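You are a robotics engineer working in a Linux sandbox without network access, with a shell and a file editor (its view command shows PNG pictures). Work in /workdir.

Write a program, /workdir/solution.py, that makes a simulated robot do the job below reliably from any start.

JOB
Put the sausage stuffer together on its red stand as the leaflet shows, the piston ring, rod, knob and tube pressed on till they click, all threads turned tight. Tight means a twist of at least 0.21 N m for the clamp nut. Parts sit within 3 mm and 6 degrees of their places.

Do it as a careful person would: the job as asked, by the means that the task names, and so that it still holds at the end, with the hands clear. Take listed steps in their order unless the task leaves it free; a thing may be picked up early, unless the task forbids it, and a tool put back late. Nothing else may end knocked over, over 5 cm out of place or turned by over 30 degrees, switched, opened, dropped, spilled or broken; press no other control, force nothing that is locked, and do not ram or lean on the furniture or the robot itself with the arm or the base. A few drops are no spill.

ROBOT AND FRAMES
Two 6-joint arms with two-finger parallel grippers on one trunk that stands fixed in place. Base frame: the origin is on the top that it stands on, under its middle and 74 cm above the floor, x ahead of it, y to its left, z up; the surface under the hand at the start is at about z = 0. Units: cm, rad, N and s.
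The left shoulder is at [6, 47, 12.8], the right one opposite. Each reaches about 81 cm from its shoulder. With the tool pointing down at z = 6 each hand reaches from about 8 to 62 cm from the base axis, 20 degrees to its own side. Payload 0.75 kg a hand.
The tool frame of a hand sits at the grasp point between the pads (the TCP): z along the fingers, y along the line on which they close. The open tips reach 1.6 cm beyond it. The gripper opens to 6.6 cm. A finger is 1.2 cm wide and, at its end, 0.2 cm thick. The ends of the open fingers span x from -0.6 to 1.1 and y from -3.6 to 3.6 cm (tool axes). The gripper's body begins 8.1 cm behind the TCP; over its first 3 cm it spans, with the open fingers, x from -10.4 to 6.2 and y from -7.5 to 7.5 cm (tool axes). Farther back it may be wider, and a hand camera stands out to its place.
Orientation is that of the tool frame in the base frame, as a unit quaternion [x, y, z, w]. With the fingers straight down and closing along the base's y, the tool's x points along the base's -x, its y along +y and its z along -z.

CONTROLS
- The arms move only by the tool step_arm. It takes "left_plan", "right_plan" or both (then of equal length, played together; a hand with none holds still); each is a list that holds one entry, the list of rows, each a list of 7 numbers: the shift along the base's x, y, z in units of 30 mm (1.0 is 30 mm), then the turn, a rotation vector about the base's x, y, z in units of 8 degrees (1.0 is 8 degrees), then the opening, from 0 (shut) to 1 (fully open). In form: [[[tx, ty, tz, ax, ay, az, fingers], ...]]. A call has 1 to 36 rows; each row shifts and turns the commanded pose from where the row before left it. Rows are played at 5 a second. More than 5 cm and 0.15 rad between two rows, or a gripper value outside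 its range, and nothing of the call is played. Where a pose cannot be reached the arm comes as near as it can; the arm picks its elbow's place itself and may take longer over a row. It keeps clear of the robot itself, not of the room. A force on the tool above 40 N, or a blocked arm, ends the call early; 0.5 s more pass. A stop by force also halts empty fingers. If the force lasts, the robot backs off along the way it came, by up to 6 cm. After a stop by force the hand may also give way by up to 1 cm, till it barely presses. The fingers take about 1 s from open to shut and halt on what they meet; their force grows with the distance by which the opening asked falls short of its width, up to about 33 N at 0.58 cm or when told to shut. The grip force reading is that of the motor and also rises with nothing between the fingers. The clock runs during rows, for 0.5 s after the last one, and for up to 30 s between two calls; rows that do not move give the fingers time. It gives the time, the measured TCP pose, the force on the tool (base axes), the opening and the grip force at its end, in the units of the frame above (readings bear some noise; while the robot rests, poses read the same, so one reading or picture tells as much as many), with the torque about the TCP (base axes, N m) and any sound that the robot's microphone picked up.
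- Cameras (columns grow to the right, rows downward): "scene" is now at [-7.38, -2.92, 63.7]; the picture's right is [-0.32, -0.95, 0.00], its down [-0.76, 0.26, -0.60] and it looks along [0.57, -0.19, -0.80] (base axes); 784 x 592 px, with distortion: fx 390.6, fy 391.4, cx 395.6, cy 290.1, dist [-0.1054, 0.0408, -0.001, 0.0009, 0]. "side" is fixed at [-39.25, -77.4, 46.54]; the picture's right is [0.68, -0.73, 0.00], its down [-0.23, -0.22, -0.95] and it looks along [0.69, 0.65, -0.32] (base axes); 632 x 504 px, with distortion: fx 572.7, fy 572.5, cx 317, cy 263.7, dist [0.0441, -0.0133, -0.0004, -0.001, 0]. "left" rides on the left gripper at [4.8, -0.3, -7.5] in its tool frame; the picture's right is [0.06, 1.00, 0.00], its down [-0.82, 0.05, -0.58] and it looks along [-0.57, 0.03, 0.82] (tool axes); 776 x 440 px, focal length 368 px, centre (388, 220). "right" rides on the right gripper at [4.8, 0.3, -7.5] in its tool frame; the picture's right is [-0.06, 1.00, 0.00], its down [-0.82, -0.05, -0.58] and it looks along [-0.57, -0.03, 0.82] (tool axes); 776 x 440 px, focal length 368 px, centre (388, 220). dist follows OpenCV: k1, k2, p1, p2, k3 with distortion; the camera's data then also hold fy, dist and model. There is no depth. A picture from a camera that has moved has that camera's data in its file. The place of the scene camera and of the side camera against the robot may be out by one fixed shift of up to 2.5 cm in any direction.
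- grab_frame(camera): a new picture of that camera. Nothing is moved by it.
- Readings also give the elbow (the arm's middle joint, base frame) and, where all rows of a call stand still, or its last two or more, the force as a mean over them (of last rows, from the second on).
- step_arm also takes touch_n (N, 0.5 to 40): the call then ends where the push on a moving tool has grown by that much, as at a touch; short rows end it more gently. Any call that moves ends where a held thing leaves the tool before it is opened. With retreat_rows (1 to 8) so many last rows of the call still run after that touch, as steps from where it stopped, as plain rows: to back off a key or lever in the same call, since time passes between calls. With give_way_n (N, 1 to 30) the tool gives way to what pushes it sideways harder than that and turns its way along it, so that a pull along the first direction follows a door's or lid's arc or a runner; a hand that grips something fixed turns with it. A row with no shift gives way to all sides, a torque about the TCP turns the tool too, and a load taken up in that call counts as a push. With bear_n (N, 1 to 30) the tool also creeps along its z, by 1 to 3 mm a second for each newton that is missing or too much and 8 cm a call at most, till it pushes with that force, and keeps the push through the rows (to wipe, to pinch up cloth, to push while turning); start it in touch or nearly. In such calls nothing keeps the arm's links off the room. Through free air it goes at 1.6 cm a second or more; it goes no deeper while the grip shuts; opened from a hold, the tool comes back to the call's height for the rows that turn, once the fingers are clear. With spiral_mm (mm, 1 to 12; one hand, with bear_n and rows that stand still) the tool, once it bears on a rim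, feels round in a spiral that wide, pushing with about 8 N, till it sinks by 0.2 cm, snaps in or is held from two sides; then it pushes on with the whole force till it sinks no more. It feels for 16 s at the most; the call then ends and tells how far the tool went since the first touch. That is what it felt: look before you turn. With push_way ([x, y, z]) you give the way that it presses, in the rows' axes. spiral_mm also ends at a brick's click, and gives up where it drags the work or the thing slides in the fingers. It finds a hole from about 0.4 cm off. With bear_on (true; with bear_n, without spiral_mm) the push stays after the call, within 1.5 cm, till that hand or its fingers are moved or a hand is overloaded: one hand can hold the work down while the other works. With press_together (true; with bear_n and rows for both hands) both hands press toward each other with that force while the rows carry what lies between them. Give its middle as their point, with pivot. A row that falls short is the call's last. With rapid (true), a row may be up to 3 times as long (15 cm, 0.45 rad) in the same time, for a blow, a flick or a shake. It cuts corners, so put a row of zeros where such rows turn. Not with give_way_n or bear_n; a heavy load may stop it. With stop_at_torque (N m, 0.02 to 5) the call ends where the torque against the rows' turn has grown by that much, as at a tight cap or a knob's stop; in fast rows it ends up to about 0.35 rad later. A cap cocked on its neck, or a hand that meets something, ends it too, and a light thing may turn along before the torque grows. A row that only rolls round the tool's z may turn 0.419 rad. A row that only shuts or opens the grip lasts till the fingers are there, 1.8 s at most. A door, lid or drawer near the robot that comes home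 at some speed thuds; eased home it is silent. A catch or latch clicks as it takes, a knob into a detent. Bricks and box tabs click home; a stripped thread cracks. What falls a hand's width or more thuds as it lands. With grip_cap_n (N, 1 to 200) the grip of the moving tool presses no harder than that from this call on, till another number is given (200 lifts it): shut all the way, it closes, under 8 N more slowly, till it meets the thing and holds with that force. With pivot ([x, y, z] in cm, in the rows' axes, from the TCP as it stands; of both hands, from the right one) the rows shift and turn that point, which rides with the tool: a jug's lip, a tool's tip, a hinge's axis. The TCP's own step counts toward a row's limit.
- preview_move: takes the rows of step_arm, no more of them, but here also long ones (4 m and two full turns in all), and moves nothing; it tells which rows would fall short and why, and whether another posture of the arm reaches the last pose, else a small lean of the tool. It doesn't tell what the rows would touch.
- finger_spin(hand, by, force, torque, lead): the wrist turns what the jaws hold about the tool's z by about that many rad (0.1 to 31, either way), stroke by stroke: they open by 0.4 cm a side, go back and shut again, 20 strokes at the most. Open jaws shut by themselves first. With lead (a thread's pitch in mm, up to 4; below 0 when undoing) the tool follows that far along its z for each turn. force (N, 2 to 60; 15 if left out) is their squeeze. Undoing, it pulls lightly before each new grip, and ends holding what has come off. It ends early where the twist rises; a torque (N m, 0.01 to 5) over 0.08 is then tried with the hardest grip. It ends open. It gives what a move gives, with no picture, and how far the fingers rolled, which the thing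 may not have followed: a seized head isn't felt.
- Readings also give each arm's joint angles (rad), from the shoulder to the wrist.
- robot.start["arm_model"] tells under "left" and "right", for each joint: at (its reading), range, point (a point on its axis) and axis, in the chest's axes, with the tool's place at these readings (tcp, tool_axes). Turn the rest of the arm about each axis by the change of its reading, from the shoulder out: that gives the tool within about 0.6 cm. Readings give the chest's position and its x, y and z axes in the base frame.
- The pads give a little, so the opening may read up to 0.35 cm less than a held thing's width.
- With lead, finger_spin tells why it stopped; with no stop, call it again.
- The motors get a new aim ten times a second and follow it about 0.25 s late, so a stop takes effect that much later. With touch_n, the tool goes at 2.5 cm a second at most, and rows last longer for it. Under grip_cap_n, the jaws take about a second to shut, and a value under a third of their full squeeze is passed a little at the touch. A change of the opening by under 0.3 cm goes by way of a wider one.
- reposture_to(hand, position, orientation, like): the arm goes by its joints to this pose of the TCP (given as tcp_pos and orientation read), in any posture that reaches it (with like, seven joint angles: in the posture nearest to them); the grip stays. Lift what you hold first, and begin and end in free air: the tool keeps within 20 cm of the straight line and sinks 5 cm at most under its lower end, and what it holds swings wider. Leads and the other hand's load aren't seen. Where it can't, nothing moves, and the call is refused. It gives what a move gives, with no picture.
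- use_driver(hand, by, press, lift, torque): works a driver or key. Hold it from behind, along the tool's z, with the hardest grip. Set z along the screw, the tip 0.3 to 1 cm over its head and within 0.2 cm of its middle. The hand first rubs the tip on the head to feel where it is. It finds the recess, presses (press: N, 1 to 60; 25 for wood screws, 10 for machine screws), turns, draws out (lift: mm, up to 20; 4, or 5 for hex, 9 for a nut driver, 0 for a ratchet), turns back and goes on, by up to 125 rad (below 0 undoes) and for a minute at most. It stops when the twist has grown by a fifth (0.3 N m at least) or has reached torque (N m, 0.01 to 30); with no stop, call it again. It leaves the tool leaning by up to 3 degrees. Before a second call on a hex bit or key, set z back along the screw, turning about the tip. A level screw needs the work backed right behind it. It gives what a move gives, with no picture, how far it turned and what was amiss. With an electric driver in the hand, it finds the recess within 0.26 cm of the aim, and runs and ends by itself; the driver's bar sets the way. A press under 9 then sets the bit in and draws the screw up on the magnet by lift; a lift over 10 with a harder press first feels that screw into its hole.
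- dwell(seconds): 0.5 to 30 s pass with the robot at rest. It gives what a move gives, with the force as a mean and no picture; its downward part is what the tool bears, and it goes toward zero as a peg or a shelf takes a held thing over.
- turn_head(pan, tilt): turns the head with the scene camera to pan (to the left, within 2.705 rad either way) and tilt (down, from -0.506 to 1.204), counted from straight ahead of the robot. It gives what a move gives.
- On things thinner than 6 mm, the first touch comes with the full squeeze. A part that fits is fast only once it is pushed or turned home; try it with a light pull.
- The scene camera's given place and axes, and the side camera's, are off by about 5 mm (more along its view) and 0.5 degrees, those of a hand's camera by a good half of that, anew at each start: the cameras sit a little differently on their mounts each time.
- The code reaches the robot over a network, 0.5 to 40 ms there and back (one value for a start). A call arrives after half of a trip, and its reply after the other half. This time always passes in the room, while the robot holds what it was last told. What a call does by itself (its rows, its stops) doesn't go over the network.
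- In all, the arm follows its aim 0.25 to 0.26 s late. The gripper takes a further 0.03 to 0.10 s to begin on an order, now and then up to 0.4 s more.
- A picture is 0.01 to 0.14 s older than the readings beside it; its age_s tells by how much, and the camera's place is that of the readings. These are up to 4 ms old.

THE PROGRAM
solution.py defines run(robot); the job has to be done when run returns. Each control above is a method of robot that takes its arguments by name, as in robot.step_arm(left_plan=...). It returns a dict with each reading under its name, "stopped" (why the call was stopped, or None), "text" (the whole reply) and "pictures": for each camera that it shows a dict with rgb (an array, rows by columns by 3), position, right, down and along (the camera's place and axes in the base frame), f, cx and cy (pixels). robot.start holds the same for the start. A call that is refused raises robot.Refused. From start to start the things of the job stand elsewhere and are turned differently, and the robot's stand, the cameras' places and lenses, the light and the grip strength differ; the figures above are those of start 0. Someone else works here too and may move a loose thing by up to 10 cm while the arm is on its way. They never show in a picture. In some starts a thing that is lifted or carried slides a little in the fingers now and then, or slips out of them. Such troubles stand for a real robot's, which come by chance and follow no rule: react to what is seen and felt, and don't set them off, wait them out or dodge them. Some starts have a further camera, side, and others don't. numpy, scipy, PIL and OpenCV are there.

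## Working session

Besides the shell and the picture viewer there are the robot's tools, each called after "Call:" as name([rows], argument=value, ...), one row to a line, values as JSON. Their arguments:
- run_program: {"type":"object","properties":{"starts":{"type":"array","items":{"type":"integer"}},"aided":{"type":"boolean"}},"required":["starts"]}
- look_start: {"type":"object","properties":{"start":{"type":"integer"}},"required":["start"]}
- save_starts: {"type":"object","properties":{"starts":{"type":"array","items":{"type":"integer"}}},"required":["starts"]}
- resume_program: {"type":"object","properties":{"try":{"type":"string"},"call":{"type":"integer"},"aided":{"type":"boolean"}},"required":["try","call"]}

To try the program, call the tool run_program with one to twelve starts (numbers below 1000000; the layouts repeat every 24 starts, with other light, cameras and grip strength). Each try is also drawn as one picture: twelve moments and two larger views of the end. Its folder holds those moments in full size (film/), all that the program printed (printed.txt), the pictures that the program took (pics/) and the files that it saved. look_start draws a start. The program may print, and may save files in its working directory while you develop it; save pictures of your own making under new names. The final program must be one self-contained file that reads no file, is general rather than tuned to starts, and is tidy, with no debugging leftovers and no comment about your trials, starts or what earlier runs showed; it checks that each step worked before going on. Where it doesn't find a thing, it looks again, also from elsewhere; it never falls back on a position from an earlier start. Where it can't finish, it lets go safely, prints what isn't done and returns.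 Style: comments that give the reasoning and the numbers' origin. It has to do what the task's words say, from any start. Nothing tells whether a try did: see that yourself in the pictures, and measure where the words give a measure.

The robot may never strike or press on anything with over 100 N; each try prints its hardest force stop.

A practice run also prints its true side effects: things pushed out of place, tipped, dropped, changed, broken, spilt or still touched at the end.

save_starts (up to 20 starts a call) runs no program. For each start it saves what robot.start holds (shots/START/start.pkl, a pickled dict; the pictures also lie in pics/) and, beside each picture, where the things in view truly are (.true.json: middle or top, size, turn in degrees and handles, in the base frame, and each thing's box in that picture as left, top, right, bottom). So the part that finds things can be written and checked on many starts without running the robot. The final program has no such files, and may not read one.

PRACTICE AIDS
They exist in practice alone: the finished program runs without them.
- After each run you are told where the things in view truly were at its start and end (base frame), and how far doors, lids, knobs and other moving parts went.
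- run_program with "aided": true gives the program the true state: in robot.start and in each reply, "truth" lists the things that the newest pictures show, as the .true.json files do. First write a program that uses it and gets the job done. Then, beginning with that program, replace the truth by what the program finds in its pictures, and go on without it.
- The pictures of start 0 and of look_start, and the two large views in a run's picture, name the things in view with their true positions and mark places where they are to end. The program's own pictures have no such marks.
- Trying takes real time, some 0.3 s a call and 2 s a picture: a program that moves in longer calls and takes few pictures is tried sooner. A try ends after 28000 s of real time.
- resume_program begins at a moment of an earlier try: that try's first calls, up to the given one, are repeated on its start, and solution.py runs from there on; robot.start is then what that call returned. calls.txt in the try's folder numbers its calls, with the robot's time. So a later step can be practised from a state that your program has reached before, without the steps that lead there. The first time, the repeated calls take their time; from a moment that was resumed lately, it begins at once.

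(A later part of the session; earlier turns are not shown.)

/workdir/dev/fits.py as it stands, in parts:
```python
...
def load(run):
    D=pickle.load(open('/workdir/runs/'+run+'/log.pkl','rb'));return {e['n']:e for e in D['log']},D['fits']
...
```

```bash
cd /workdir; cat src/e_room.py src/f_arm.py src/h_run.py dev/wrap.py; cat dev/tr.sh dev/fits.py dev/inhand.py dev/lib.py
```

```text
# ---------------------------------------------------------------- keeping clear

def box_points(low, high):
    """Points on a box's faces, close enough that a tie rod can't pass far between them."""
    points = grid(*(np.linspace(a, b, int((b - a) / 1.2) + 2) for a, b in zip(low, high)))
    return points[(np.isclose(points, low) | np.isclose(points, high)).any(1)]


# The gripper behind its fingers, in the tool frame, as measured with the other hand's camera:
# rail, its tapered plate, motor, the unused camera with its strut, the hand camera, the wrist.
HAND_BODY = np.vstack([box_points(*box) for box in [
    ((-2.4, -7.5, -10.7), (2.4, 7.5, -8.1)),
    *[((0.15 * y - 3.5, -y, -10.7), (3.5 - 0.15 * y, y, -10.3)) for y in (1, 2.5, 3.5, 5)],
    ((-2.5, -1.8, -14), (2.5, 1.8, -10.7)), ((-10.4, -2.1, -14.5), (-5, 2.1, -10.2)),
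    ((-5, -1, -13), (-2.5, 1, -10.5)), ((3.5, -1.2, -9.5), (6.2, 1.2, -6.8)),
    ((-2.7, -2.7, -20), (2.7, 2.7, -14))]])
# One finger in slices: z, its reach along x, and along y beyond half the opening.
FINGER = np.vstack([grid(np.linspace(x0, x1, 5), np.linspace(y0, y1, 3), [z]) for z, x0, x1, y0, y1 in [
    (1.6, -0.3, 0.85, 0, 0.2), (0.6, -0.6, 1.1, 0.1, 0.55), (-0.5, -0.95, 1.3, 0.2, 1.0),
    (-2, -1.5, 1.7, 0.35, 1.6), (-3.5, -2.0, 2.3, 0.5, 2.3), (-5, -2.6, 3.0, 0.6, 2.8),
    (-6.5, -2.6, 3.0, 0.3, 2.8), (-8, -2, 2, 0.3, 2.8)]])
# The forearm's underside, as (along it from the wrist, sideways, down): motors, then the tube.
FOREARM = [grid(np.arange(-2, 12, 1.2), span(4.4, 1.1), [2.3]), grid(np.arange(11.5, 28, 1.2), span(2.2, 1.1), [1.7])]
TIP = 1.6  # the fingertips' reach beyond the TCP


def hand_points(opening):
    finger = FINGER + [0, opening / 2, 0]
    return np.vstack([HAND_BODY, finger, finger * [1, -1, 1]])


def part_points(kind):
    return np.vstack([s.edges(100 * np.ones(3))[0][::3] for s in SOLIDS[kind]])


def part_posts(kind, T):
    """Upright cylinders (x, y, radius, top) that enclose a part."""
    points = put(T, part_points(kind))
    if kind == "yoke":
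        spine, radius = put(T, grid(span(5.6, 1.4), [0], [0])), 2.15
    elif abs(T[2, 2]) < 0.9:
        spine = put(T, np.linspace(0, 2, 8)[:, None] * middle_of(kind)[:3, 3])
        radius = SOLIDS[kind][0].outline[:, 0].max()
    else:
        spine, radius = T[None, :3, 3], norm(points[:, :2] - T[:2, 3], axis=1).max()
    return [(x, y, radius, points[:, 2].max()) for x, y, _ in spine]


class Room:
    """What the arms must keep clear of: upright cylinders by name, and the leaning leaflet."""

    LEAFLET_LEAN, LEAFLET_TOP = 0.58, 26.5  # cm back for each cm up, and its height

    def __init__(self):
        self.leaflet_foot = np.inf
        # The head's pole, and each arm's base plate and shoulder.
        self.posts = {"robot": [(0, 0, 5.5, 10), (-2, 0, 4, 70)]
                      + [(6, y, r, top) for y in (-47, 47) for r, top in ((11, 2.5), (6.8, 18))]}

    def add_stand(self, T):
        posts = [(0, 0, 3.6, 6.4), (-4.2, 0, 1.55, 4.55), (-5.6, 0, 1.1, 4.1)]
        posts += [(x, y, 1.9, 0.9) for x in span(3.4, 3.4) for y in span(6, 3)]
        ties = [(0, y, 0.4, TIE_ROD_TOP) for y in (-TIE_ROD_Y, TIE_ROD_Y)]
        for name, local in ("stand", posts), ("tie rods", ties):
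            self.posts[name] = [(*put(T, [x, y, 0])[:2], r, top) for x, y, r, top in local]

    def gap(self, points, without=()):
        """The least distance from the points to anything but the table and the named things."""
        posts = np.array([p for name, group in self.posts.items() if name not in without for p in group])
        low, high = points.min(0) - 5, points.max(0) + 5
        posts = posts[(posts[:, 3] > low[2]) & ((posts[:, :2] + posts[:, 2:3] > low[:2])
                                                & (posts[:, :2] - posts[:, 2:3] < high[:2])).all(1)]
        x, y, z = points.T[:, :, None]
        to_posts = np.maximum(np.hypot(x - posts[:, 0], y - posts[:, 1]) - posts[:, 2], z - posts[:, 3])
        before = (self.leaflet_foot + self.LEAFLET_LEAN * z - x) / np.hypot(1, self.LEAFLET_LEAN)
        return min(to_posts.min(initial=5), np.maximum(before, z - self.LEAFLET_TOP).min())

    def arm_gap(self, kinematics, q, points, without=()):
        """The same for an arm: its forearm, and `points` that ride with its tool."""
        T, axes, joints = kinematics.forward(kinematics.bent(q))
        forearm = np.vstack([joints[4] + local @ [-axes[3], side, np.cross(side, axes[3])]
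                             for local, side in zip(FOREARM, (axes[4], axes[2]))])
        return min(self.gap(put(T, points), without), self.gap(forearm, without),
                   put(T, HAND_BODY)[:, 2].min())


def downward(heading, lean=0.0):
    """Tool pose with the fingers down. Its camera looks along `heading` (degrees from x),
    and the fingers lean that way by `lean`, about the line on which they close."""
    return turned(z=heading) @ turned(y=180 - lean)


# ---------------------------------------------------------------- moving

class Stuck(Exception):
    """An attempt that can't be finished."""


class Dropped(Stuck):
    """The part has left the fingers."""


class Bumped(Stuck):
    """The robot ended a move at its force limit."""


class Arm:
    """One arm, commanded in true poses.

    Friction and sag make each joint stop short of its aim, so the aim is set ahead of the
    wanted angle. What this model misses is followed, from move to move, by a Kalman filter.
    """

    # In rad, fitted to some hundred moves: friction, its growth with the load, and the sag.
    FRICTION = np.array([2, 9.5, 8.5, 3, 5, 4]) * 1e-3
    FRICTION_BY_LOAD = np.array([0, 3.7, 0, 0, 0, 0]) * 1e-3
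    SAG_BY_LOAD = np.array([0, -8, -3.7, 0, 0, 0]) * 1e-3
    SCATTER = 0.003
    OPEN = 6.6

    def __init__(self, robot, side, room):
        self.robot, self.side, self.room = robot, side, room
        self.model = Kinematics(robot.start["arm_model"][side], np.array(robot.start["chest position"]))
        self.opening = self.OPEN  # as asked; `width` is as read
        self.way = np.zeros(6)  # the direction in which each joint last moved
        self.read(robot.start)
        self.start_over()
        self.mount = inv(self.read_pose) @ Picture(robot.start["pictures"][side]).camera
        self.calibration = self.table = None

    def start_over(self):
        """The robot's commanded pose is the measured one, give or take some millimetres."""
        self.aim, self.miss, self.miss_doubt = self.q.copy(), np.zeros(6), spread(0.2, 0.4)

    def read(self, reply):
        """Take the joint angles (good to 0.5 mrad) sharpened by the TCP's reading (0.1 mm, 1 mrad)."""
        self.reply, self.width = reply, reply[self.side + "_gripper_width"]
        *axis, w = reply[self.side + "_orientation"]
        self.read_pose = pose(reply[self.side + "_tcp_pos"], rot(unit(np.array(axis)) * 2 * np.arctan2(norm(axis), w)))
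        q = np.array(reply[self.side + "_joint angles"])[JOINTS]
        T, J = self.model.jacobian(q)
        weighted = J.T / np.repeat([0.012, 0.001], 3) ** 2
        self.q = q + np.linalg.solve(weighted @ J + np.eye(6) / 0.0005 ** 2, weighted @ twist_to(self.read_pose, T))

    @property
    def pose(self):
        return self.model.true(self.q)

    def frame(self):
        return self.robot.grab_frame(camera=self.side)["pictures"][self.side]

    def look(self):
        mount = self.calibration.mount
        picture = Picture(self.frame(), self.pose @ mount, mount, self.width)
        picture.table = self.table
        return picture

    def play(self, twists, **options):
        """Play twists of the commanded pose as rows. False if the stop that was asked for came."""
        self.heard = ""
        rows = [[*(t[:3] / 3), *(np.degrees(t[3:]) / 8), self.opening / self.OPEN] for t in twists]
        for first in range(0, len(rows), 36):
            self.read(self.robot.step_arm(**{self.side + "_plan": [rows[first:first + 36]]}, **options))
            why, self.heard = self.reply["stopped"], self.heard + str(self.reply.get("heard", ""))
            if why or "commanded pose is now" in self.reply["text"]:
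                self.start_over()
            if why and "left the tool" in why:
                raise Dropped("a part slipped out of the fingers")
            if why and ("passed its limit" in why or not options):
                raise Bumped("the arm ran into something")
            if why:
                return False
        return True

    def send(self, aims, **options):
        """Go through joint aims, one to a row where a row's limits (5 cm, 0.15 rad) allow."""
        twists, last = [], self.model.forward(self.aim)[0]
        for aim in aims:
            T = self.model.forward(aim)[0]
            step = twist_to(T, last)
            n = int(max(norm(step[:3]) / 4.9, norm(step[3:]) / 0.147)) + 1
            twists += [step / n] * n
            last, self.aim = T, aim
        return self.play(twists, **options)

    def to_joints(self, q):
        """Matrix from `miss` (a shift along the base's axes, a turn about the tool's) to joint angles."""
        T, J = self.model.jacobian(q)
        G = inv(J)
        return np.c_[G[:, :3], G[:, 3:] @ T[:3, :3]]

    def ahead(self, q, way):
        """The aim at which joints that move in these directions come to rest at q."""
        load = self.model.load(q)
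        friction = self.FRICTION + self.FRICTION_BY_LOAD * np.abs(load)
        return q + way * friction + self.SAG_BY_LOAD * load + self.to_joints(q) @ self.miss

    def learn(self, moved, travel):
        """Update `miss` from the joints that have just moved freely. It drifts by about
        3 mrad a joint for each radian of travel."""
        G = self.to_joints(self.q)
        self.miss_doubt += inv(G) @ np.diag(0.003 ** 2 * (travel + 0.05)) @ inv(G).T
        H, error = G[moved], np.clip(self.aim - self.ahead(self.q, self.way), -0.015, 0.015)[moved]
        gain = self.miss_doubt @ H.T @ inv(H @ self.miss_doubt @ H.T + self.SCATTER ** 2 * np.eye(len(H)))
        self.miss += gain @ error
        self.miss_doubt -= gain @ H @ self.miss_doubt

    def follow(self, path, pace=3.0, free=True, **options):
        """Go through joint vectors at `pace` cm a row. `free`: nothing is touched on the way."""
        aims, aim, first, wanted, run = [], self.aim, self.q, self.q, np.zeros(6)
        for start, end in zip([self.q, *path], path):
            move = self.model.jacobian((start + end) / 2)[1] @ (end - start)
            n = int(max(norm(move[:3]) / pace, norm(move[3:]) / min(0.13, 0.06 * pace))) + 1
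            for q in np.linspace(start, end, n + 1)[1:]:
                # A joint is thrown into reverse only for more than an encoder's step.
                step = q - wanted
                moves = (step * self.way > 0) | (np.abs(step) > 0.0015)
                run = np.where(moves, step + run * (run * step > 0), run)
                self.way, wanted = np.where(moves, np.sign(step), self.way), np.where(moves, q, wanted)
                aim = np.where(moves, self.ahead(q, self.way), aim)
                aims.append(aim)
        done = self.send(aims, **options)
        if done and free:
            self.learn(np.abs(run) > 0.012, np.abs(self.q - first))
        return done

    def line(self, goal, q=None, step=1.5):
        """Joint vectors along the straight line to a pose, or None if it leaves the reach."""
        q = self.q if q is None else q
        start = self.model.true(q)
        move, path = twist_to(goal, start), []
        n = int(max(norm(move[:3]) / step, norm(move[3:]) / 0.1)) + 1
        for k in range(1, n + 1):
            q = self.model.solve(nudge(start, move * k / n), q)
            if q is None:
                return None
            path.append(q)
        return path

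    def move(self, goal, pace=1.5, **options):
        path = self.line(goal, step=pace)
        if path is None:
            raise Stuck("a pose is out of reach")
        return self.follow(path, 1.01 * pace, **options)

    def settle(self, goal, way, tolerance, point=(0, 0, 0)):
        """Come to `goal` ready to go on along `way`, with the tool's `point` within the tolerance
        of that line. Joints stick and then jump, so a correction takes a run-up of 12 mrad,
        and each move still scatters by 0.6 mm: it is repeated till one is good."""
        self.move(goal)
        q = self.model.solve(goal, self.q)
        rate = np.linalg.solve(self.model.jacobian(q)[1], np.r_[way, 0, 0, 0])
        for _ in range(6):
            error = put(goal, point) - put(self.pose, point)
            if norm(error - 0.7 * way * (error @ way)) < tolerance:
                break
            self.way = np.where(rate > 0, 1, -1)
            back = self.ahead(q - self.way * np.maximum(0.4 * np.abs(rate), 0.012), -self.way)
            self.send([back, back, self.ahead(q, self.way), self.ahead(q, self.way)])
            self.learn(self.way != 0, np.zeros(6))
        print("    settled", _, error * 10)

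    def grip(self, opening):
        """Move the fingers. The aim goes to the middle of the joints' friction first, so that
        the arm neither presses nor creeps when it is shaken."""
        self.opening, self.way = float(np.clip(opening, 0, self.OPEN)), np.zeros(6)
        self.send([self.ahead(self.q, self.way)] * 2)

    def roll(self, angle, step, **options):
        """Turn the last joint alone, by `step` rad a row."""
        axis = self.model.forward(self.aim)[0][:3, :3] @ rot(-self.miss[3:]) @ UP
        self.aim = self.aim + angle * np.eye(6)[5]
        self.miss[3:] = rot(-angle * UP) @ self.miss[3:]
        n = int(abs(angle) / step) + 1
        return self.play([np.r_[0, 0, 0, axis * angle / n]] * n, **options)

    def route(self, q_goal, points, without):
        """The shortest clear way: straight up, across (if need be by way of a point beside
        the goal), and straight down. Across, the joints move evenly."""
        def column(q):
            nodes, T = [q], self.model.true(q)
            while len(nodes) < 10 and (q := self.model.solve(shifted(z=3 * len(nodes)) @ T, q)) is not None:
                nodes.append(q)
            return nodes

        def length(a, b):
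            return norm((b - a) * [40, 40, 30, 10, 15, 5])  # cm that a radian moves the hand

        def clear(a, b):
            if (key := (id(a), id(b))) not in known:
                known[key] = all(
                    self.room.arm_gap(self.model, q, points, without) > 1.5
                    and put(self.model.true(q), points)[:, 2].min() > 2
                    for q in np.linspace(a, b, int(length(a, b) / 1.5) + 2))
            return known[key]

        ups, downs, known = column(self.q), column(q_goal), {}
        goal = self.model.true(q_goal)
        beside = [self.model.solve(shifted(*(reach * unit(way)), z) @ goal, q_goal)
                  for way in grid([-1, 0, 1], [-1, 0, 1]) if way.any() for reach in (9, 17) for z in (0, 8)]
        ways = [(i, via, j) for i in range(len(ups)) for j in range(len(downs))
                for via in [[]] + [[q] for q in beside if q is not None]]

        def cost(way):
            across = [ups[way[0]], *way[1], downs[way[2]]]
            return 3 * (way[0] + way[2]) + 12 * len(way[1]) + sum(map(length, across, across[1:]))

        for i, via, j in sorted(ways, key=cost):
            across = [ups[i], *via, downs[j]]
            if all(clear(q, q) for q in across) and all(map(clear, across, across[1:])):
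                # Doubled corners give the lagging arm time to reach them.
                return ups[1:i + 1] + [q for q in across for _ in range(2)][1:] + downs[:j][::-1]
        return None

    def travel(self, q_goal, load=(), without=(), opening=None):
        """Go by a clear way, with `load` (points in the tool frame) in the hand."""
        points = np.vstack([hand_points(max(self.width, opening or 0)), *load])
        path = self.route(q_goal, points, (*without, "clutter"))
        if path is None:
            raise Stuck("there is no clear way for the arm")
        self.opening = opening or self.opening
        return self.follow(path, 2.5 if len(load) else 3.5)




def run(robot):
    job = Job(robot)
    for name, *args in STEPS:
        getattr(job, name)(*args)


# ======== development wrapper (not part of the final program)
import pickle as _pk, time as _tm, traceback as _tb, os as _os, re as _re
np.set_printoptions(precision=2, suppress=True, linewidth=220)
_LOG, _FITS, _ST = [], [], {"job": None, "n": 0}
_NAMES={'base seal':'seal','stuffer barrel':'barrel','piston':'piston','yoke bar':'yoke','guide bush':'bush','piston ring':'ring','push rod':'rod','clamp nut':'nut','palm knob':'knob','stuffing tube':'tube'}
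_STD = ("t:", "left_", "right_", "chest", "head", "right joints", "left joints", "truth")
class _Rec:
    def __init__(s, robot):
        s._r, s.start, s.Refused = robot, robot.start, robot.Refused
    def __getattr__(s, name):
        def call(**kw):
            r = getattr(s._r, name)(**kw)
            _ST["n"] += 1
            e = {k: v for k, v in r.items() if k != "pictures"}
            pics = {c: dict(p, rgb=cv2.imencode(".png", p["rgb"])[1]) for c, p in (r.get("pictures") or {}).items()}
            for c, p in (r.get("pictures") or {}).items(): _ST["last"] = (_ST["n"], p["rgb"]); _IDS[id(p["rgb"])] = _ST["n"]; _KEEP.append(p["rgb"]); del _KEEP[:-40]
            job = _ST["job"]
            _LOG.append(dict(n=_ST["n"], name=name, kw=kw, r=e, pics=pics, aim=None if job is None else job.arm.aim))
            if name != "grab_frame":
                sd = "left" if "left_plan" in kw or kw.get("hand") == "left" else "right"
                extra = " | ".join(l for l in r["text"].split("\n") if l.strip() and not l.startswith(_STD))
                rows = len(kw.get(sd + "_plan", [[]])[0]); opt = {k: v for k, v in kw.items() if "plan" not in k}
                print(f"  #{_ST['n']} t{r.get('t')} {name[:4]} {sd[0]}{rows} {opt or ''} p{r.get(sd+'_tcp_pos')} F{r.get(sd+'_force')} Mz{r.get(sd+'_ft_torque',[0]*3)[2]} q6 {r.get(sd+'_joint angles',[0])[-1]} w{r.get(sd+'_gripper_width')} g{r.get(sd+'_finger_force')} {extra[:400]}")
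            elif r.get("truth") and job is not None and job.arm.calibration:
                S = job.stand; c = min((np.array([35.92, -20.75, 0]), np.array([30.92, -15.75, 0])), key=lambda c: norm(c - S[:3, 3]))
                near = [(f"{_NAMES[t['name']]}", np.round(np.array(t["centre"]) - c, 2).tolist(), t["tilt"], t.get("yaw")) for t in r["truth"] if t["name"] in _NAMES and (_NAMES[t["name"]] == _ST.get("cur"))]
                if job.held:
                    H = job.arm.pose @ job.held[1]; near.append(("believed", np.round((inv(S) @ H @ middle_of(kind_of(job.held[0])))[:3, 3], 2).tolist()))
                print(f"  #{_ST['n']} pic truth", near)
            return r
        return call
_IDS, _KEEP = {}, []
_fit = fit
def fit(pictures, solids, guess, doubt, others=(), *a, **k):
    out = _fit(pictures, solids, guess, doubt, others, *a, **k)
    import sys
    who = sys._getframe(1).f_code.co_name
    if who == "fitted": who = "firm" if a[0][0] == 10 else "loose"
    if who not in ("sight", "search", "measure_mount"):
        name = next((n for n, s in SOLIDS.items() if s is solids), "other"); job = _ST["job"]; p = pictures[-1]
        rel = twist_to(inv(job.stand) @ out[0], EYE); d = twist_to(out[0], guess)
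        ax = job.stand[:3, :3].T @ out[0][:3, 2]
        print(f"    fit {who} {name} share {out[1]:.2f} moved mm{d[:3]*10} deg{np.degrees(d[3:])} at{rel[:3]} axis{np.degrees(ax[:2])} sd{np.sqrt(np.diag(out[2]))[:3]*10}")
        _FITS.append(dict(n=_IDS.get(id(p.rgb)), who=who, name=name, guess=guess, doubt=doubt, T=out[0], share=out[1], camera=p.camera, mount=job.arm.calibration.mount, width=job.arm.width,
                          others=[(next((n for n, s in SOLIDS.items() if s is so), None), T) for so, T in others], table=p.table, q=job.arm.q, stand=job.stand))
    return out
def _trace(cls, *names):
    for n in names:
        if not hasattr(cls, n): continue
        def make(f, n):
            def g(self, *a, **k):
                if a and isinstance(a[0], str): _ST["cur"] = a[0].split()[0]
                print(f"> {n} {[x for x in a if isinstance(x,(str,int,float))]} cpu{_tm.process_time():.0f}")
                r = f(self, *a, **k)
                if isinstance(r, (tuple, float, bool, int)) and len(str(r)) < 80: print(f"< {n} {r}")
                if n == "survey":
                    print("stand", self.stand[:2, 3], np.degrees(rotvec(self.stand[:3, :3])[2]), "cal", self.arm.calibration.x[:12] * 1e3, "foot", self.room.leaflet_foot, "clutter", len(self.room.posts["clutter"]))
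                    print({k: T[:3, 3].round(1).tolist() for k, T in self.parts.items()})
                return r
            return g
        setattr(cls, n, make(getattr(cls, n), n))
_trace(Job, *globals().get("_TRACED", "survey pick plan_grasp bring let_go hunt press stroke tighten check enter".split()))
# state after each step, for resume_program
_CL = {c.__name__: c for c in (Job, Arm, Room, Kinematics, Calibration, Picture)}
class _P(_pk.Pickler):
    def persistent_id(s, o):
        if isinstance(o, _Rec): return "robot"
        if isinstance(o, type) and o.__name__ in _CL: return o.__name__
class _U(_pk.Unpickler):
    def persistent_load(s, k): return _ST["robot"] if k == "robot" else _CL[k]
def _saving(n):
    f = getattr(Job, n)
    def g(self, *a):
        _ST["step"] = _ST.get("step", 0) + 1
        if _ST["step"] <= _ST.get("skip", 0): return
        r = f(self, *a)
        print(f"= step {_ST['step']} {n} {a} done at call {_ST['n']} cpu{_tm.process_time():.0f}")
        with open(f"state{_ST['step']}.pkl", "wb") as h: _P(h).dump((_ST["n"], _ST["step"], dict(self.__dict__, views=[])))
        return r
    setattr(Job, n, g)
for _n in {s[0] for s in STEPS}: _saving(_n)
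_init = Job.__init__
def _new(self, robot):
    _ST["robot"] = robot
    if "_RESUME" in globals():
        import io, base64
        _ST["n"], _ST["skip"], self.__dict__ = _U(io.BytesIO(base64.b64decode(_RESUME))).load()
        if not hasattr(self.arm, "miss"): self.arm.miss, self.arm.miss_doubt = np.zeros(6), spread(0.2, 0.4)
    else: _init(self, robot)
    _ST["job"] = self
Job.__init__ = _new
_run = run
def run(robot):
    st = robot.start
    _LOG.append(dict(n=0, name="start", kw={}, r={k: v for k, v in st.items() if k != "pictures"}, pics={c: dict(p, rgb=cv2.imencode(".png", p["rgb"])[1]) for c, p in (st.get("pictures") or {}).items()}))
    try:
        import contextlib
        with open("trace.txt", "w", buffering=1) as f, contextlib.redirect_stdout(f):
            try: _run(_Rec(robot))
            except Exception: print(_tb.format_exc())
    finally:
        _pk.dump(dict(log=_LOG, fits=_FITS), open("log.pkl", "wb"))
        T = open("trace.txt").read().split("\n")
        print("\n".join([l[:300] for l in T if l and not l.startswith((" ", ">", "<", "{", "stand ", "="))][-6:]))
#!/bin/bash
# tr.sh run from-step to-step [width] : compact trace
awk -v a=$2 -v b=$3 'BEGIN{s=1} NR==1&&/^@/{s=$2+1} {if (s>=a && s<=b) print} /^= step/{s=$3+1}' /workdir/runs/$1/trace.txt | sed -e 's/  */ /g' -e 's/\[ /[/g' -e 's/ sd\[.*//' -e 's/moved //' -e 's/ step r/ r/' -e 's/, / /g' -e 's/ cpu[0-9]*//' -e 's/(right hand)//' -e 's/; the commanded.*//' -e "s/'//g" | grep -v -e "plan_grasp \[" -e "^ File" -e '^ *[~^]*$' | cut -c1-${4:-420}
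# fits.py RUN NAME [who] [box] [scale] [cols]: draw logged fits
exec(open('/workdir/dev/lib.py').read())
def load(run):
    D=pickle.load(open('/workdir/runs/'+run+'/log.pkl','rb'));return {e['n']:e for e in D['log']},D['fits']
def picture_of(L,f):
    d=list(L[f['n']]['pics'].values())[0];d=dict(d,rgb=cv2.imdecode(d['rgb'],1))
    p=Picture(d,f['camera'],f['mount'] if 'dist' not in d or d['dist'] is None else None,f['width']);p.table=f['table'];return p
def others_of(f): return [(SOLIDS[n],T) for n,T in f['others'] if n]
if __name__=='__main__':
    a=sys.argv+[None]*5;ims=[]
    for run in a[1].split(','):
        L,F=load(run)
        for f in F:
            if f['name'] in a[2].split(',') and f['n'] and (a[3] in (None,'all') or f['who'] in a[3].split(',') or str(f['n']) in a[3].split(',')):
                p=picture_of(L,f);im=drawn(p,[(SOLIDS[f['name']],f['T'])],int(a[5] or 1),box=int(a[4]) if a[4] and a[4]!='0' else None,others=others_of(f))
                cv2.putText(im,f"{run[4:]} #{f['n']} {f['who']} {f['share']:.2f}",(3,14),0,.45,(0,255,0));ims.append(im)
    c=int(a[6] or 2);ims+=[ims[0]*0]*(-len(ims)%c)
    cv2.imwrite('/workdir/v/a.png',np.vstack([np.hstack(ims[i:i+c]) for i in range(0,len(ims),c)]))
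__name__='x'
exec(open('/workdir/dev/fits.py').read())
L,F=load(sys.argv[1]);ims=[]
for name in sys.argv[2].split(','):
    f=[f for f in F if f['name']==name and f['who']==sys.argv[3]][int(sys.argv[4])]
    p=picture_of(L,f);p.rgb=p.rgb
    im=drawn(p,[(SOLIDS[name],f['T'])],2,box=None,others=others_of(f))
    c=p.project((f['T']@middle_of(name))[:3,3]);im=cv2.getRectSubPix(im,(700,440),(float(c[0]*2),float(max(c[1]*2,220))));ims.append(im)
ims+=[ims[0]*0]*(len(ims)%2)
cv2.imwrite('/workdir/v/a.png',np.vstack([np.hstack(ims[i:i+2]) for i in range(0,len(ims),2)]))
import glob,pickle,sys,os
sys.path.insert(0,'/workdir')
from mont import mont
for _f in sorted(glob.glob('/workdir/src/*.py')): exec(compile(open(_f).read(),_f,'exec'))
from scipy.spatial.transform import Rotation as Ro
np.set_printoptions(precision=2,suppress=True,linewidth=200)
def drawn(pic,bodies,s=1,gamma=.6,box=None,others=(),mask=False):
    im=(255*(pic.rgb[...,::-1]/255.)**gamma).astype(np.uint8)
    if mask: im[...,0][pic.open==0]=160
    im=cv2.resize(im,None,fx=s,fy=s,interpolation=cv2.INTER_CUBIC);U=[]
    for k,(so,T) in enumerate(bodies):
        P,n=pic.outline(so,T,[b for j,b in enumerate(bodies) if j!=k]+list(others));u=pic.project(P);U.append(u)
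        for v in u: cv2.circle(im,tuple(np.round((v+.5)*s-.5).astype(int)),1 if s>2 else 0,((255,255,0),(0,255,255),(255,0,255))[k%3],-1)
    if box is not None:
        if np.isscalar(box): c=pic.project(bodies[0][1][:3,3]) if not len(U[0]) else (U[0].min(0)+U[0].max(0))/2;box=(int(c[0]),int(c[1]),box,box)
        im=cv2.getRectSubPix(im,(2*box[2]*s,2*box[3]*s),(box[0]*s-.5,box[1]*s-.5))
    return im
NAMES={'base seal':'seal','stuffer barrel':'barrel','piston':'piston','yoke bar':'yoke','guide bush':'bush','piston ring':'ring','push rod':'rod','clamp nut':'nut','palm knob':'knob','stuffing tube':'tube'}
def true_pose(t):
    if t['name']=='stuffing tube': return shifted(*t['centre'])@turned(z=t['yaw']-90)@turned(y=t['tilt'])@shifted(z=-5)
    return shifted(*t['centre'][:2],t['foot_top_z'][0])@turned(z=t['yaw'])
def true_bodies(truth): return [(NAMES[t['name']],true_pose(t)) for t in truth if t['name'] in NAMES]
```

View /workdir/start0/pics/000_scene.png

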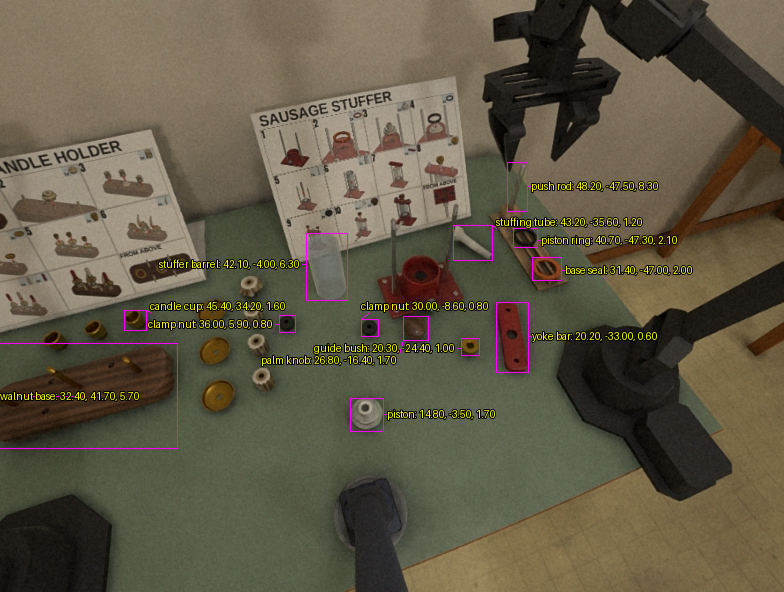

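```bash
cd /workdir; dev/tr.sh 020_start3 11 11 230; dev/tr.sh 020_start3 13 13 250 | tail -30
```

```text
> tighten []
 #279 t413.1 r24 p[35.06 -15.01 24.79] F[-3.1 -2.8 0.5] Mz-0.02 q6 0.005 w3.74 g0.2 
 #280 pic truth [(nut [-0.02 -5.45 19.7] 0 -85.0) (nut [-0.02 5.35 19.7] 0 -15.0)]
 fit sight_stand stand share 0.91 mm[-0.2 -0.64 -0.43] deg[-0.05 0.02 -0.04] at[-0.02 -0.06 -0.04] axis[0.02 0.05]
> stroke [0.12 0.3 4]
 #281 t414.1 r2 p[35.03 -15.0 24.68] F[8.6 8.5 5.8] Mz0.05 q6 0.003 w3.74 g0.0 
 #282 t415.2 r3 p[35.43 -15.14 21.24] F[11.2 11.9 5.5] Mz0.04 q6 0.003 w3.74 g0.1 
 settled 0 [1.22 -0.12 0.12]
 #283 t416.2 r2 p[35.45 -15.15 21.22] F[4.4 4.2 2.0] Mz0.04 q6 0.003 w3.74 g0.0 
 #284 t417.3 r3 p[35.41 -15.12 21.22] F[0.7 -0.1 -1.3] Mz-0.02 q6 -1.173 w3.74 g0.0 
 #285 t418.2 r2 p[35.62 -15.13 21.19] F[4.2 2.5 -0.6] Mz0.08 q6 -1.178 w2.8 g33.2 
 #286 t418.9 r1 p[35.62 -15.14 21.18] F[9.7 8.4 12.2] Mz0.13 q6 -1.178 w2.8 g33.1 
 #287 t426.2 r34 {stop_at_torque: 0.3} p[35.58 -15.1 21.13] F[9.1 8.5 8.3] Mz0.04 q6 2.813 w2.76 g32.7 
< stroke True
> stroke [0.12 0.3 4]
 #288 t427.2 r2 p[35.56 -15.12 21.1] F[7.2 6.6 5.7] Mz-0.03 q6 2.817 w3.78 g0.1 
 #289 t427.9 r1 p[35.48 -15.09 21.29] F[-10.4 -10.1 -6.0] Mz-0.02 q6 2.815 w3.78 g0.0 
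 settled 0 [0.71 -0.72 -0.49]
 #290 t428.8 r2 p[35.56 -15.06 21.36] F[6.7 7.4 5.8] Mz0.0 q6 2.813 w3.78 g0.0 
 #291 t431.5 r11 p[35.52 -15.02 21.32] F[3.7 3.9 1.8] Mz0.02 q6 -1.175 w3.78 g0.0 
 #292 t432.4 r2 p[35.54 -15.02 21.31] F[5.1 6.6 2.3] Mz0.01 q6 -1.182 w2.83 g33.6 
 #293 t433.2 r1 p[35.54 -15.01 21.3] F[9.8 8.4 11.8] Mz0.02 q6 -1.18 w2.83 g32.1 
 #294 t437.1 r34 {stop_at_torque: 0.3} p[35.6 -15.13 21.28] F[-4.0 -3.6 -0.4] Mz-0.07 q6 0.105 w2.76 g32.8 stopped in row 12 : the torque grew by the amount asked
< stroke False
 #295 t437.8 r1 p[35.6 -15.13 21.28] F[1.3 0.2 1.4] Mz0.26 q6 0.117 w2.76 g33.1 
 #296 t438.5 r1 p[35.6 -15.13 21.28] F[1.3 0.4 1.2] Mz0.41 q6 0.147 w2.76 g32.5 
 #297 t439.2 r1 p[35.6 -15.13 21.28] F[-1.2 -2.5 -0.4] Mz0.44 q6 0.183 w2.76 g32.8 
 #298 t439.9 r1 p[35.6 -15.14 21.28] F[-0.2 -1.9 -0.2] Mz0.44 q6 0.225 w2.76 g32.9 
 #299 t440.6 r1 p[35.6 -15.14 21.28] F[-1.4 -2.9 -0.5] Mz0.5 q6 0.26 w2.76 g32.7 
 #300 t441.4 r1 p[35.6 -15.14 21.28] F[-0.9 -2.2 0.0] Mz0.51 q6 0.298 w2.76 g32.9 
 #301 t442.3 r2 p[35.72 -15.1 21.47] F[10.2 8.8 3.3] Mz-0.01 q6 0.298 w3.74 g0.0 
 #302 t443.8 r5 p[35.72 -15.09 26.41] F[-9.5 -10.1 -9.2] Mz0.04 q6 0.293 w3.74 g0.1 
 #303 t445.6 r6 p[35.66 -25.81 25.36] F[10.1 7.5 5.6] Mz-0.02 q6 0.0 w3.74 g0.0 
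 #304 pic truth [(nut [-0.02 -5.45 19.7] 0 -84.0) (nut [-0.02 5.35 19.6] 0 35.0)]
 fit sight_stand stand share 0.85 mm[-0.51 0. 0.18] deg[0.07 0.01 0.02] at[-0.05 0. 0.02] axis[0.01 -0.07]
> stroke [0.12 0.3 4]
 #305 t446.6 r2 p[35.66 -25.81 25.36] F[1.4 0.5 -0.5] Mz-0.02 q6 -0.005 w3.74 g0.0 
 #306 t447.7 r3 p[35.49 -25.93 21.56] F[1.4 -0.7 5.2] Mz0.05 q6 -0.005 w3.74 g0.1 
 settled 0 [0.96 0.21 -3.08]
 #307 t448.6 r2 p[35.48 -25.93 21.48] F[2.1 1.1 -1.7] Mz0.02 q6 -0.005 w3.74 g0.1 
 #308 t449.7 r3 p[35.45 -25.91 21.5] F[-1.0 -0.6 -4.4] Mz0.0 q6 -1.199 w3.74 g0.1 
 #309 t450.7 r2 p[35.63 -25.87 21.55] F[8.4 5.6 0.0] Mz0.06 q6 -1.211 w2.87 g33.2 
 #310 t451.4 r1 p[35.63 -25.87 21.54] F[6.9 5.5 10.0] Mz0.01 q6 -1.211 w2.87 g32.9 
 #311 t460.1 r34 {stop_at_torque: 0.3} p[35.54 -25.74 21.44] F[0.7 2.4 0.0] Mz-0.28 q6 1.824 w2.76 g33.2 stopped in row 27 : the torque grew by the amount asked
< stroke False
 #312 t460.8 r1 p[35.54 -25.75 21.44] F[-2.2 -1.3 -0.2] Mz0.25 q6 1.822 w2.76 g32.7 
 #313 t461.6 r1 p[35.54 -25.74 21.44] F[0.3 -0.8 -0.4] Mz0.33 q6 1.857 w2.76 g32.7 
 #314 t462.3 r1 p[35.55 -25.74 21.44] F[-0.1 -1.5 -0.3] Mz0.32 q6 1.895 w2.76 g33.1 
 #315 t463.0 r1 p[35.55 -25.74 21.44] F[0.9 -0.8 0.7] Mz0.32 q6 1.934 w2.76 g32.6 
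 #316 t463.7 r1 p[35.56 -25.73 21.44] F[0.8 -1.8 0.5] Mz0.31 q6 1.979 w2.76 g32.7 
 #317 t464.4 r1 p[35.57 -25.73 21.44] F[0.1 -0.4 0.8] Mz0.32 q6 2.014 w2.76 g32.6 
 #318 t465.3 r2 p[35.66 -25.71 21.63] F[1.0 1.7 -2.8] Mz-0.05 q6 1.998 w3.74 g0.0 
 #319 t466.9 r5 p[35.76 -25.63 26.16] F[-7.5 -5.9 -6.4] Mz-0.07 q6 1.995 w3.74 g0.0 
 #320 t471.5 r20 p[35.43 -15.21 25.7] F[-9.9 -11.3 -7.9] Mz-0.06 q6 -0.028 w3.74 g0.1 
 #321 pic truth [(nut [-0.02 -5.45 19.6] 0 105.0) (nut [-0.02 5.35 19.6] 0 37.0)]
 fit sight_stand stand share 0.87 mm[-0.23 -0.89 -0.22] deg[-0.08 0.04 -0.03] at[-0.02 -0.09 -0.02] axis[0.04 0.08]
> stroke [0.12 0.3 4]
 #322 t472.5 r2 p[35.33 -15.18 25.72] F[1.3 1.5 -1.3] Mz-0.1 q6 -0.038 w3.74 g0.1 
 #323 t473.6 r3 p[35.33 -15.21 21.4] F[11.5 11.8 4.2] Mz-0.02 q6 -0.042 w3.74 g0.0 
 #324 t474.9 r4 p[35.55 -15.12 21.32] F[11.5 11.1 3.9] Mz0.0 q6 -0.049 w3.74 g0.0 
 settled 1 [-0. -0.51 -0.57]
 #325 t475.9 r2 p[35.54 -15.14 21.27] F[-0.7 -1.7 -4.0] Mz-0.02 q6 -0.052 w3.74 g0.1 
 #326 t477.0 r3 p[35.43 -15.12 21.4] F[1.3 -0.9 -0.6] Mz0.02 q6 -1.215 w3.74 g0.0 
 #327 t477.9 r2 p[35.57 -15.06 21.42] F[-0.5 -1.5 -2.9] Mz0.04 q6 -1.222 w2.87 g32.9 
 #328 t478.6 r1 p[35.57 -15.06 21.42] F[6.8 7.1 11.3] Mz0.03 q6 -1.22 w2.87 g32.8 
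 #329 t479.9 r34 {stop_at_torque: 0.3} p[35.57 -15.03 21.31] F[-4.1 -3.8 0.1] Mz-0.18 q6 -1.004 w2.76 g32.9 stopped in row 3 : the torque grew by the amount asked
< stroke False
 #330 t480.6 r1 p[35.57 -15.03 21.32] F[-1.2 -2.7 0.2] Mz0.37 q6 -1.004 w2.76 g32.8 
 #331 t481.3 r1 p[35.58 -15.03 21.32] F[0.0 -1.4 1.3] Mz0.53 q6 -0.979 w2.76 g33.1 
 #332 t482.1 r1 p[35.59 -15.05 21.31] F[1.7 0.2 4.8] Mz0.68 q6 -0.946 w2.76 g32.8 
 #333 t482.8 r1 p[35.6 -15.13 21.32] F[-0.6 -2.2 0.0] Mz0.58 q6 -0.902 w2.8 g32.9 
 #334 t483.5 r1 p[35.59 -15.18 21.32] F[-5.0 -7.0 -0.6] Mz0.58 q6 -0.857 w2.83 g33.2 
 #335 t484.2 r1 p[35.6 -15.23 21.32] F[-2.6 -5.0 -0.2] Mz0.53 q6 -0.815 w2.83 g32.9 
 #336 t485.1 r2 p[35.57 -15.2 21.36] F[0.1 -0.3 -5.7] Mz-0.05 q6 -0.82 w3.85 g0.0 
 #337 t486.6 r5 p[35.57 -15.26 26.29] F[-9.5 -10.5 -7.6] Mz0.01 q6 -0.826 w3.85 g0.1 
= step 11 tighten () done at call 337
> pick [tube]
tube: the tube cant be reached
> pick [tube]
tube: the tube cant be reached
> pick [tube]
tube: the tube cant be reached
> pick [tube]
tube: the tube cant be reached
Traceback (most recent call last):
<run_path>.Stuck: the tube could not be fitted
```

```bash
cd /workdir; dev/tr.sh 020_start7 5 5 250 | head -40; dev/tr.sh 020_start7 1 1 400 | tail -4; ls runs/020_start7
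```

```text
> pick [rod]
< plan_grasp (15 0)
 #68 t110.0 r14 p[40.71 -38.24 16.58] F[10.7 3.7 2.7] Mz0.03 q6 0.024 w3.62 g0.0 
 #69 pic truth [(rod [9.38 -24.25 8.7] 12 93.0)]
 fit confirm rod share 0.05 mm[4.09 -0.76 -0.04] deg[0.05 -0.14 -0. ] at[9.87 -22.76 0.81] axis[-0.12 -0.02]
rod: the rod has been moved
> pick [rod]
> hunt [rod]
 #70 t112.5 r5 p[33.09 -39.59 19.94] F[11.0 0.7 2.9] Mz0.04 q6 0.063 w6.6 g0.1 
 #71 pic truth [(rod [9.48 -22.65 8.3] 0 96.0)]
 hunt []
 #72 t115.6 r12 p[39.07 -45.61 20.06] F[-10.3 0.5 -5.7] Mz-0.04 q6 -1.386 w6.6 g0.0 
 #73 pic truth [(rod [9.48 -22.55 8.3] 0 96.0)]
 hunt [(np.float64(0.54) array([40.57 -38.31 0.82])) (np.float64(0.12) array([45.25 -37.79 0.65]))]
< plan_grasp (15 0)
 #74 t119.3 r12 p[40.49 -38.36 16.27] F[-1.7 -1.3 2.9] Mz0.08 q6 0.024 w3.6 g0.1 
 #75 pic truth [(rod [9.48 -22.55 8.3] 0 96.0)]
 fit confirm rod share 0.81 mm[0.28 0.24 0.05] deg[-0. -0.12 -0. ] at[9.41 -22.56 0.82] axis[-0.07 -0.06]
 #76 t120.3 r2 p[40.5 -38.18 13.48] F[1.3 0.8 5.6] Mz0.1 q6 0.026 w3.6 g0.1 
 settled 0 [0.63 0.04 0.26]
 #77 t121.7 r4 p[40.44 -38.17 11.42] F[1.9 0.7 5.4] Mz0.01 q6 0.026 w3.6 g0.1 
 #78 t122.6 r2 p[40.44 -38.14 11.37] F[1.0 0.9 0.5] Mz-0.05 q6 0.026 w1.07 g28.0 
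 #79 t124.5 r7 p[40.43 -38.13 16.28] F[1.8 1.5 -7.6] Mz0.02 q6 0.026 w1.07 g27.8 
> bring [4.5 3]
 #80 pic truth [(rod [9.38 -22.45 13.3] 0 96.0) (believed [9.39 -22.5 13.24])]
 fit firm rod share 0.82 mm[-0.9 -0.64 0.42] deg[-0.23 -0.28 -0. ] at[9.32 -22.55 5.78] axis[-0.47 0.13]
 fit loose rod share 0.82 mm[-0.92 -0.64 0.49] deg[-0.22 -0.31 -0.04] at[9.32 -22.55 5.79] axis[-0.51 0.12]
 fit loose rod share 0.82 mm[-0.92 -0.63 0.51] deg[-0.22 -0.32 -0.04] at[9.32 -22.55 5.79] axis[-0.51 0.12]
 #81 t128.1 r13 p[31.15 -15.76 21.9] F[-6.2 -8.5 -4.1] Mz-0.03 q6 -0.033 w1.07 g28.5 
> enter [1.55]
 #82 pic truth [(rod [0.18 -0.05 18.8] 1 137.0) (believed [0.12 -0.06 18.86])]
 fit firm rod share 0.93 mm[-0.3 -1.09 0.78] deg[0.11 -0.54 -0.03] at[0.08 -0.06 11.4 ] axis[0.1 -0.08]
 fit loose rod share 0.94 mm[-0.04 -0.02 0.51] deg[0.17 -0.24 -0.12] at[0.08 -0.06 11.42] axis[0.04 -0.15]
 fit loose rod share 0.87 mm[-0.07 -0.05 0.51] deg[0.16 -0.23 -0.1 ] at[0.08 -0.06 11.42] axis[0.05 -0.14]
 fit sight_stand stand share 0.90 mm[-0.18 -0.2 0.05] deg[-0.05 0.05 0.04] at[-0.02 -0.02 0. ] axis[0.05 0.05]
 #83 t129.3 r2 p[31.15 -15.69 19.21] F[2.0 0.9 4.0] Mz0.02 q6 -0.042 w1.07 g28.1 
 settled 0 [-0.32 -0.22 1.58]
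 #84 t130.4 r3 p[31.13 -15.73 18.2] F[0.9 1.1 4.2] Mz0.03 q6 -0.038 w1.07 g28.0 
 height [-0. -0.04 0.78]
 #85 t131.3 r2 p[31.16 -15.63 17.53] F[5.8 6.1 16.7] Mz0.01 q6 -0.035 w1.07 g28.0 heard: snap
 fit survey stand share 0.82 mm[-4.74 -3.23 3.67] deg[-0.3 0.22 -0.52] at[-1.08 0.6 0.04] axis[0.23 0.3 ]
stand [31.07 -15.78] 0.29437187112868274 cal [15.69 1.69 -5.85 -35.64 -8.05 -42.18 0. 1.52 0.95 7.58 6.43 0. ] foot 47.800000000000004 clutter 671
{barrel: [41.4 6.4 0.1] yoke: [9.8 -21.2 -0.1] tube: [42.8 -25.7 1.6] seal: [23.8 -39.0 1.7] ring: [33.1 -38.7 1.5] rod: [40.6 -38.4 0.8] piston: [31.3 4.6 -0.0] knob: [41.0 -18.5 -0.1] bush: [39.6 -3.8 -0.1] nut 1: [26.9 -3.5 -0.1] nut 2: [21.4 -24.0 -0.1]}
= step 1 survey () done at call 20
calls.txt
film
film.png
log.pkl
pics
printed.txt
solution.py
state1.pkl
state10.pkl
state11.pkl
state12.pkl
state2.pkl
state3.pkl
state4.pkl
state5.pkl
state6.pkl
state7.pkl
state8.pkl
state9.pkl
trace.txt
```

```bash
cd /workdir; dev/tr.sh 020_start7 11 11 200 | grep -v -e " r2 p" -e settled -e "^[<>]" ; cat runs/020_start7/printed.txt | tail -5; python - <<'E'
import pickle
D=pickle.load(open('runs/020_start7/log.pkl','rb'))
for e in D['log'][::-1]:
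    t=[t for t in e['r'].get('truth',[]) or [] if 'nut' in t['name']]
    if t: print(t);break
E
```

```text
 #281 t411.1 r24 p[30.76 -10.53 25.4] F[-3.0 -3.4 -0.6] Mz-0.07 q6 0.003 w3.76 g0.1 
 #282 pic truth [(nut [-0.02 -5.45 19.7] 0 -99.0) (nut [-0.02 5.35 19.7] 0 113.0)]
 fit sight_stand stand share 0.93 mm[-0.72 -0.71 -0.32] deg[-0.04 0.05 0.01] at[-0.07 -0.07 -0.03] axis[0.05 0.04]
 #284 t413.2 r3 p[30.74 -10.63 21.45] F[10.2 14.9 5.3] Mz-0.03 q6 0.0 w3.76 g0.0 
 #286 t415.3 r3 p[30.75 -10.71 21.4] F[-3.7 -3.2 -4.8] Mz-0.03 q6 -1.178 w3.76 g0.0 
 #288 t416.9 r1 p[30.87 -10.66 21.44] F[7.6 11.4 12.4] Mz0.06 q6 -1.18 w2.87 g27.4 
 #289 t424.3 r34 {stop_at_torque: 0.3} p[30.86 -10.6 21.39] F[-1.7 -0.7 1.3] Mz0.07 q6 2.808 w2.87 g28.3 
 #291 t425.9 r1 p[30.82 -10.75 21.41] F[-8.1 -12.9 -6.0] Mz-0.03 q6 2.808 w3.77 g0.0 
 #293 t429.6 r11 p[30.89 -10.75 21.42] F[2.1 4.1 1.3] Mz-0.07 q6 -1.185 w3.77 g0.1 
 #295 t431.3 r1 p[30.93 -10.74 21.43] F[7.6 12.4 12.5] Mz0.05 q6 -1.19 w2.82 g27.8 
 #296 t435.8 r34 {stop_at_torque: 0.3} p[30.67 -10.75 21.38] F[-2.8 -4.3 0.5] Mz-0.08 q6 0.518 w2.82 g27.9 stopped in row 16 : the torque grew by the amount asked
 #297 t436.5 r1 p[30.67 -10.75 21.38] F[-1.4 -4.3 -0.3] Mz0.32 q6 0.525 w2.82 g27.6 
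 #298 t437.2 r1 p[30.63 -10.76 21.38] F[-1.4 -2.0 -0.7] Mz0.4 q6 0.562 w2.82 g28.1 
 #299 t438.0 r1 p[30.58 -10.76 21.38] F[-7.1 -8.8 -0.8] Mz0.34 q6 0.602 w2.84 g28.4 
 #300 t438.7 r1 p[30.52 -10.73 21.39] F[-5.4 -7.2 -0.5] Mz0.28 q6 0.648 w2.81 g28.2 
 #301 t439.4 r1 p[30.5 -10.73 21.39] F[1.7 1.5 5.2] Mz0.5 q6 0.677 w2.81 g27.9 
 #302 t440.2 r1 p[30.49 -10.71 21.39] F[1.5 1.4 5.5] Mz0.56 q6 0.71 w2.81 g28.3 
 #304 t442.6 r5 p[30.55 -10.69 26.27] F[-9.1 -13.4 -8.7] Mz0.03 q6 0.707 w3.81 g0.0 
 #305 t444.6 r7 p[30.69 -21.17 25.53] F[8.6 9.5 6.3] Mz0.0 q6 -0.005 w3.81 g0.1 
 #306 pic truth [(nut [-0.02 -5.45 19.7] 0 -99.0) (nut [-0.02 5.35 19.6] 0 143.0)]
 fit sight_stand stand share 0.78 mm[-0.39 -0.08 0.11] deg[0.06 -0.01 0.04] at[-0.04 -0.01 0.01] axis[-0.01 -0.06]
 #308 t446.8 r3 p[30.76 -21.27 21.58] F[0.8 1.1 5.6] Mz0.01 q6 -0.007 w3.81 g0.0 
 #310 t449.0 r4 p[30.78 -21.32 21.51] F[-0.8 1.0 -4.1] Mz-0.02 q6 -1.204 w3.81 g0.0 
 #312 t450.7 r1 p[30.79 -21.32 21.51] F[5.3 7.1 10.3] Mz0.1 q6 -1.211 w2.75 g27.9 
 #313 t459.7 r34 {stop_at_torque: 0.3} p[30.78 -21.32 21.44] F[1.7 3.3 1.5] Mz-0.13 q6 2.082 w2.79 g27.7 stopped in row 29 : the torque grew by the amount asked
 #314 t460.4 r1 p[30.78 -21.32 21.44] F[-0.7 -2.5 1.2] Mz0.36 q6 2.084 w2.77 g28.4 
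 #315 t461.2 r1 p[30.77 -21.32 21.44] F[0.8 -1.4 0.3] Mz0.43 q6 2.119 w2.79 g27.9 
 #316 t461.9 r1 p[30.77 -21.32 21.44] F[0.6 -1.6 0.6] Mz0.44 q6 2.157 w2.79 g27.6 
 #317 t462.6 r1 p[30.77 -21.32 21.44] F[-0.9 -1.5 0.4] Mz0.43 q6 2.197 w2.79 g28.7 
 #318 t463.4 r1 p[30.75 -21.29 21.43] F[0.6 -1.4 -0.7] Mz0.45 q6 2.238 w2.79 g28.3 
 #319 t464.1 r1 p[30.75 -21.29 21.43] F[3.9 2.0 4.7] Mz0.47 q6 2.276 w2.79 g28.0 
 #321 t466.6 r5 p[30.82 -21.27 25.81] F[-6.0 -7.0 -7.6] Mz-0.06 q6 2.269 w3.79 g0.0 
 #322 t471.4 r21 p[30.71 -10.76 25.72] F[-9.9 -13.0 -8.8] Mz-0.03 q6 -0.012 w3.79 g0.1 
 #323 pic truth [(nut [-0.02 -5.45 19.6] 0 66.0) (nut [-0.02 5.35 19.6] 0 143.0)]
 fit sight_stand stand share 0.95 mm[-0.48 -0.86 -0.47] deg[-0.06 0.08 -0.03] at[-0.05 -0.09 -0.05] axis[0.08 0.06]
 #325 t473.6 r3 p[30.64 -10.65 21.67] F[10.6 14.7 4.6] Mz0.03 q6 -0.017 w3.79 g0.0 
 #326 t474.9 r4 p[30.8 -10.71 21.5] F[10.2 12.4 3.6] Mz-0.01 q6 -0.019 w3.79 g0.0 
 #328 t476.9 r3 p[30.74 -10.76 21.54] F[0.4 -0.5 -2.0] Mz-0.04 q6 -1.204 w3.79 g0.1 
 #330 t478.6 r1 p[30.9 -10.67 21.55] F[4.7 4.3 8.2] Mz0.1 q6 -1.215 w2.89 g27.9 
 #331 t480.6 r34 {stop_at_torque: 0.3} p[30.89 -10.72 21.51] F[-4.8 -5.8 0.5] Mz-0.19 q6 -0.799 w2.79 g27.6 stopped in row 5 : the torque grew by the amount asked
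 #332 t481.4 r1 p[30.89 -10.72 21.52] F[-2.2 -7.7 -0.6] Mz0.45 q6 -0.799 w2.79 g27.8 
 #333 t482.1 r1 p[30.9 -10.74 21.52] F[-2.2 -6.5 0.3] Mz0.45 q6 -0.761 w2.81 g28.5 
 #334 t482.8 r1 p[30.9 -10.75 21.51] F[4.6 2.8 4.1] Mz0.39 q6 -0.726 w2.81 g28.1 
 #335 t483.6 r1 p[30.9 -10.77 21.5] F[4.1 2.4 7.5] Mz0.52 q6 -0.686 w2.82 g28.2 
 #336 t484.3 r1 p[30.9 -10.81 21.5] F[4.0 1.2 7.9] Mz0.5 q6 -0.649 w2.86 g28.1 
 #337 t485.0 r1 p[30.9 -10.86 21.5] F[-1.6 -5.5 0.2] Mz0.44 q6 -0.606 w2.86 g28.3 
 #339 t487.5 r5 p[30.91 -10.79 26.63] F[-8.2 -12.0 -9.2] Mz0.02 q6 -0.614 w3.76 g0.1 
= step 11 tighten () done at call 339
tube: the tube can't be reached
tube: the tube can't be reached
tube: the tube can't be reached
tube: the tube can't be reached
Traceback (most recent call last):
[{'name': 'clamp nut', 'centre': [30.9, -21.2, 19.6], 'size': [3.0, 2.9, 1.6], 'yaw': 66.0, 'tilt': 0, 'foot_top_z': [18.8, 20.4]}, {'name': 'clamp nut', 'centre': [30.9, -10.4, 19.6], 'size': [3.0, 2.9, 1.6], 'yaw': 143.0, 'tilt': 0, 'foot_top_z': [18.8, 20.4]}, {'name': 'walnut base', 'centre': [27.4, 46.7, 5.7], 'size': [29.0, 9.5, 11.3], 'yaw': -90.0, 'tilt': 0, 'foot_top_z': [0.0, 11.3]}]
```

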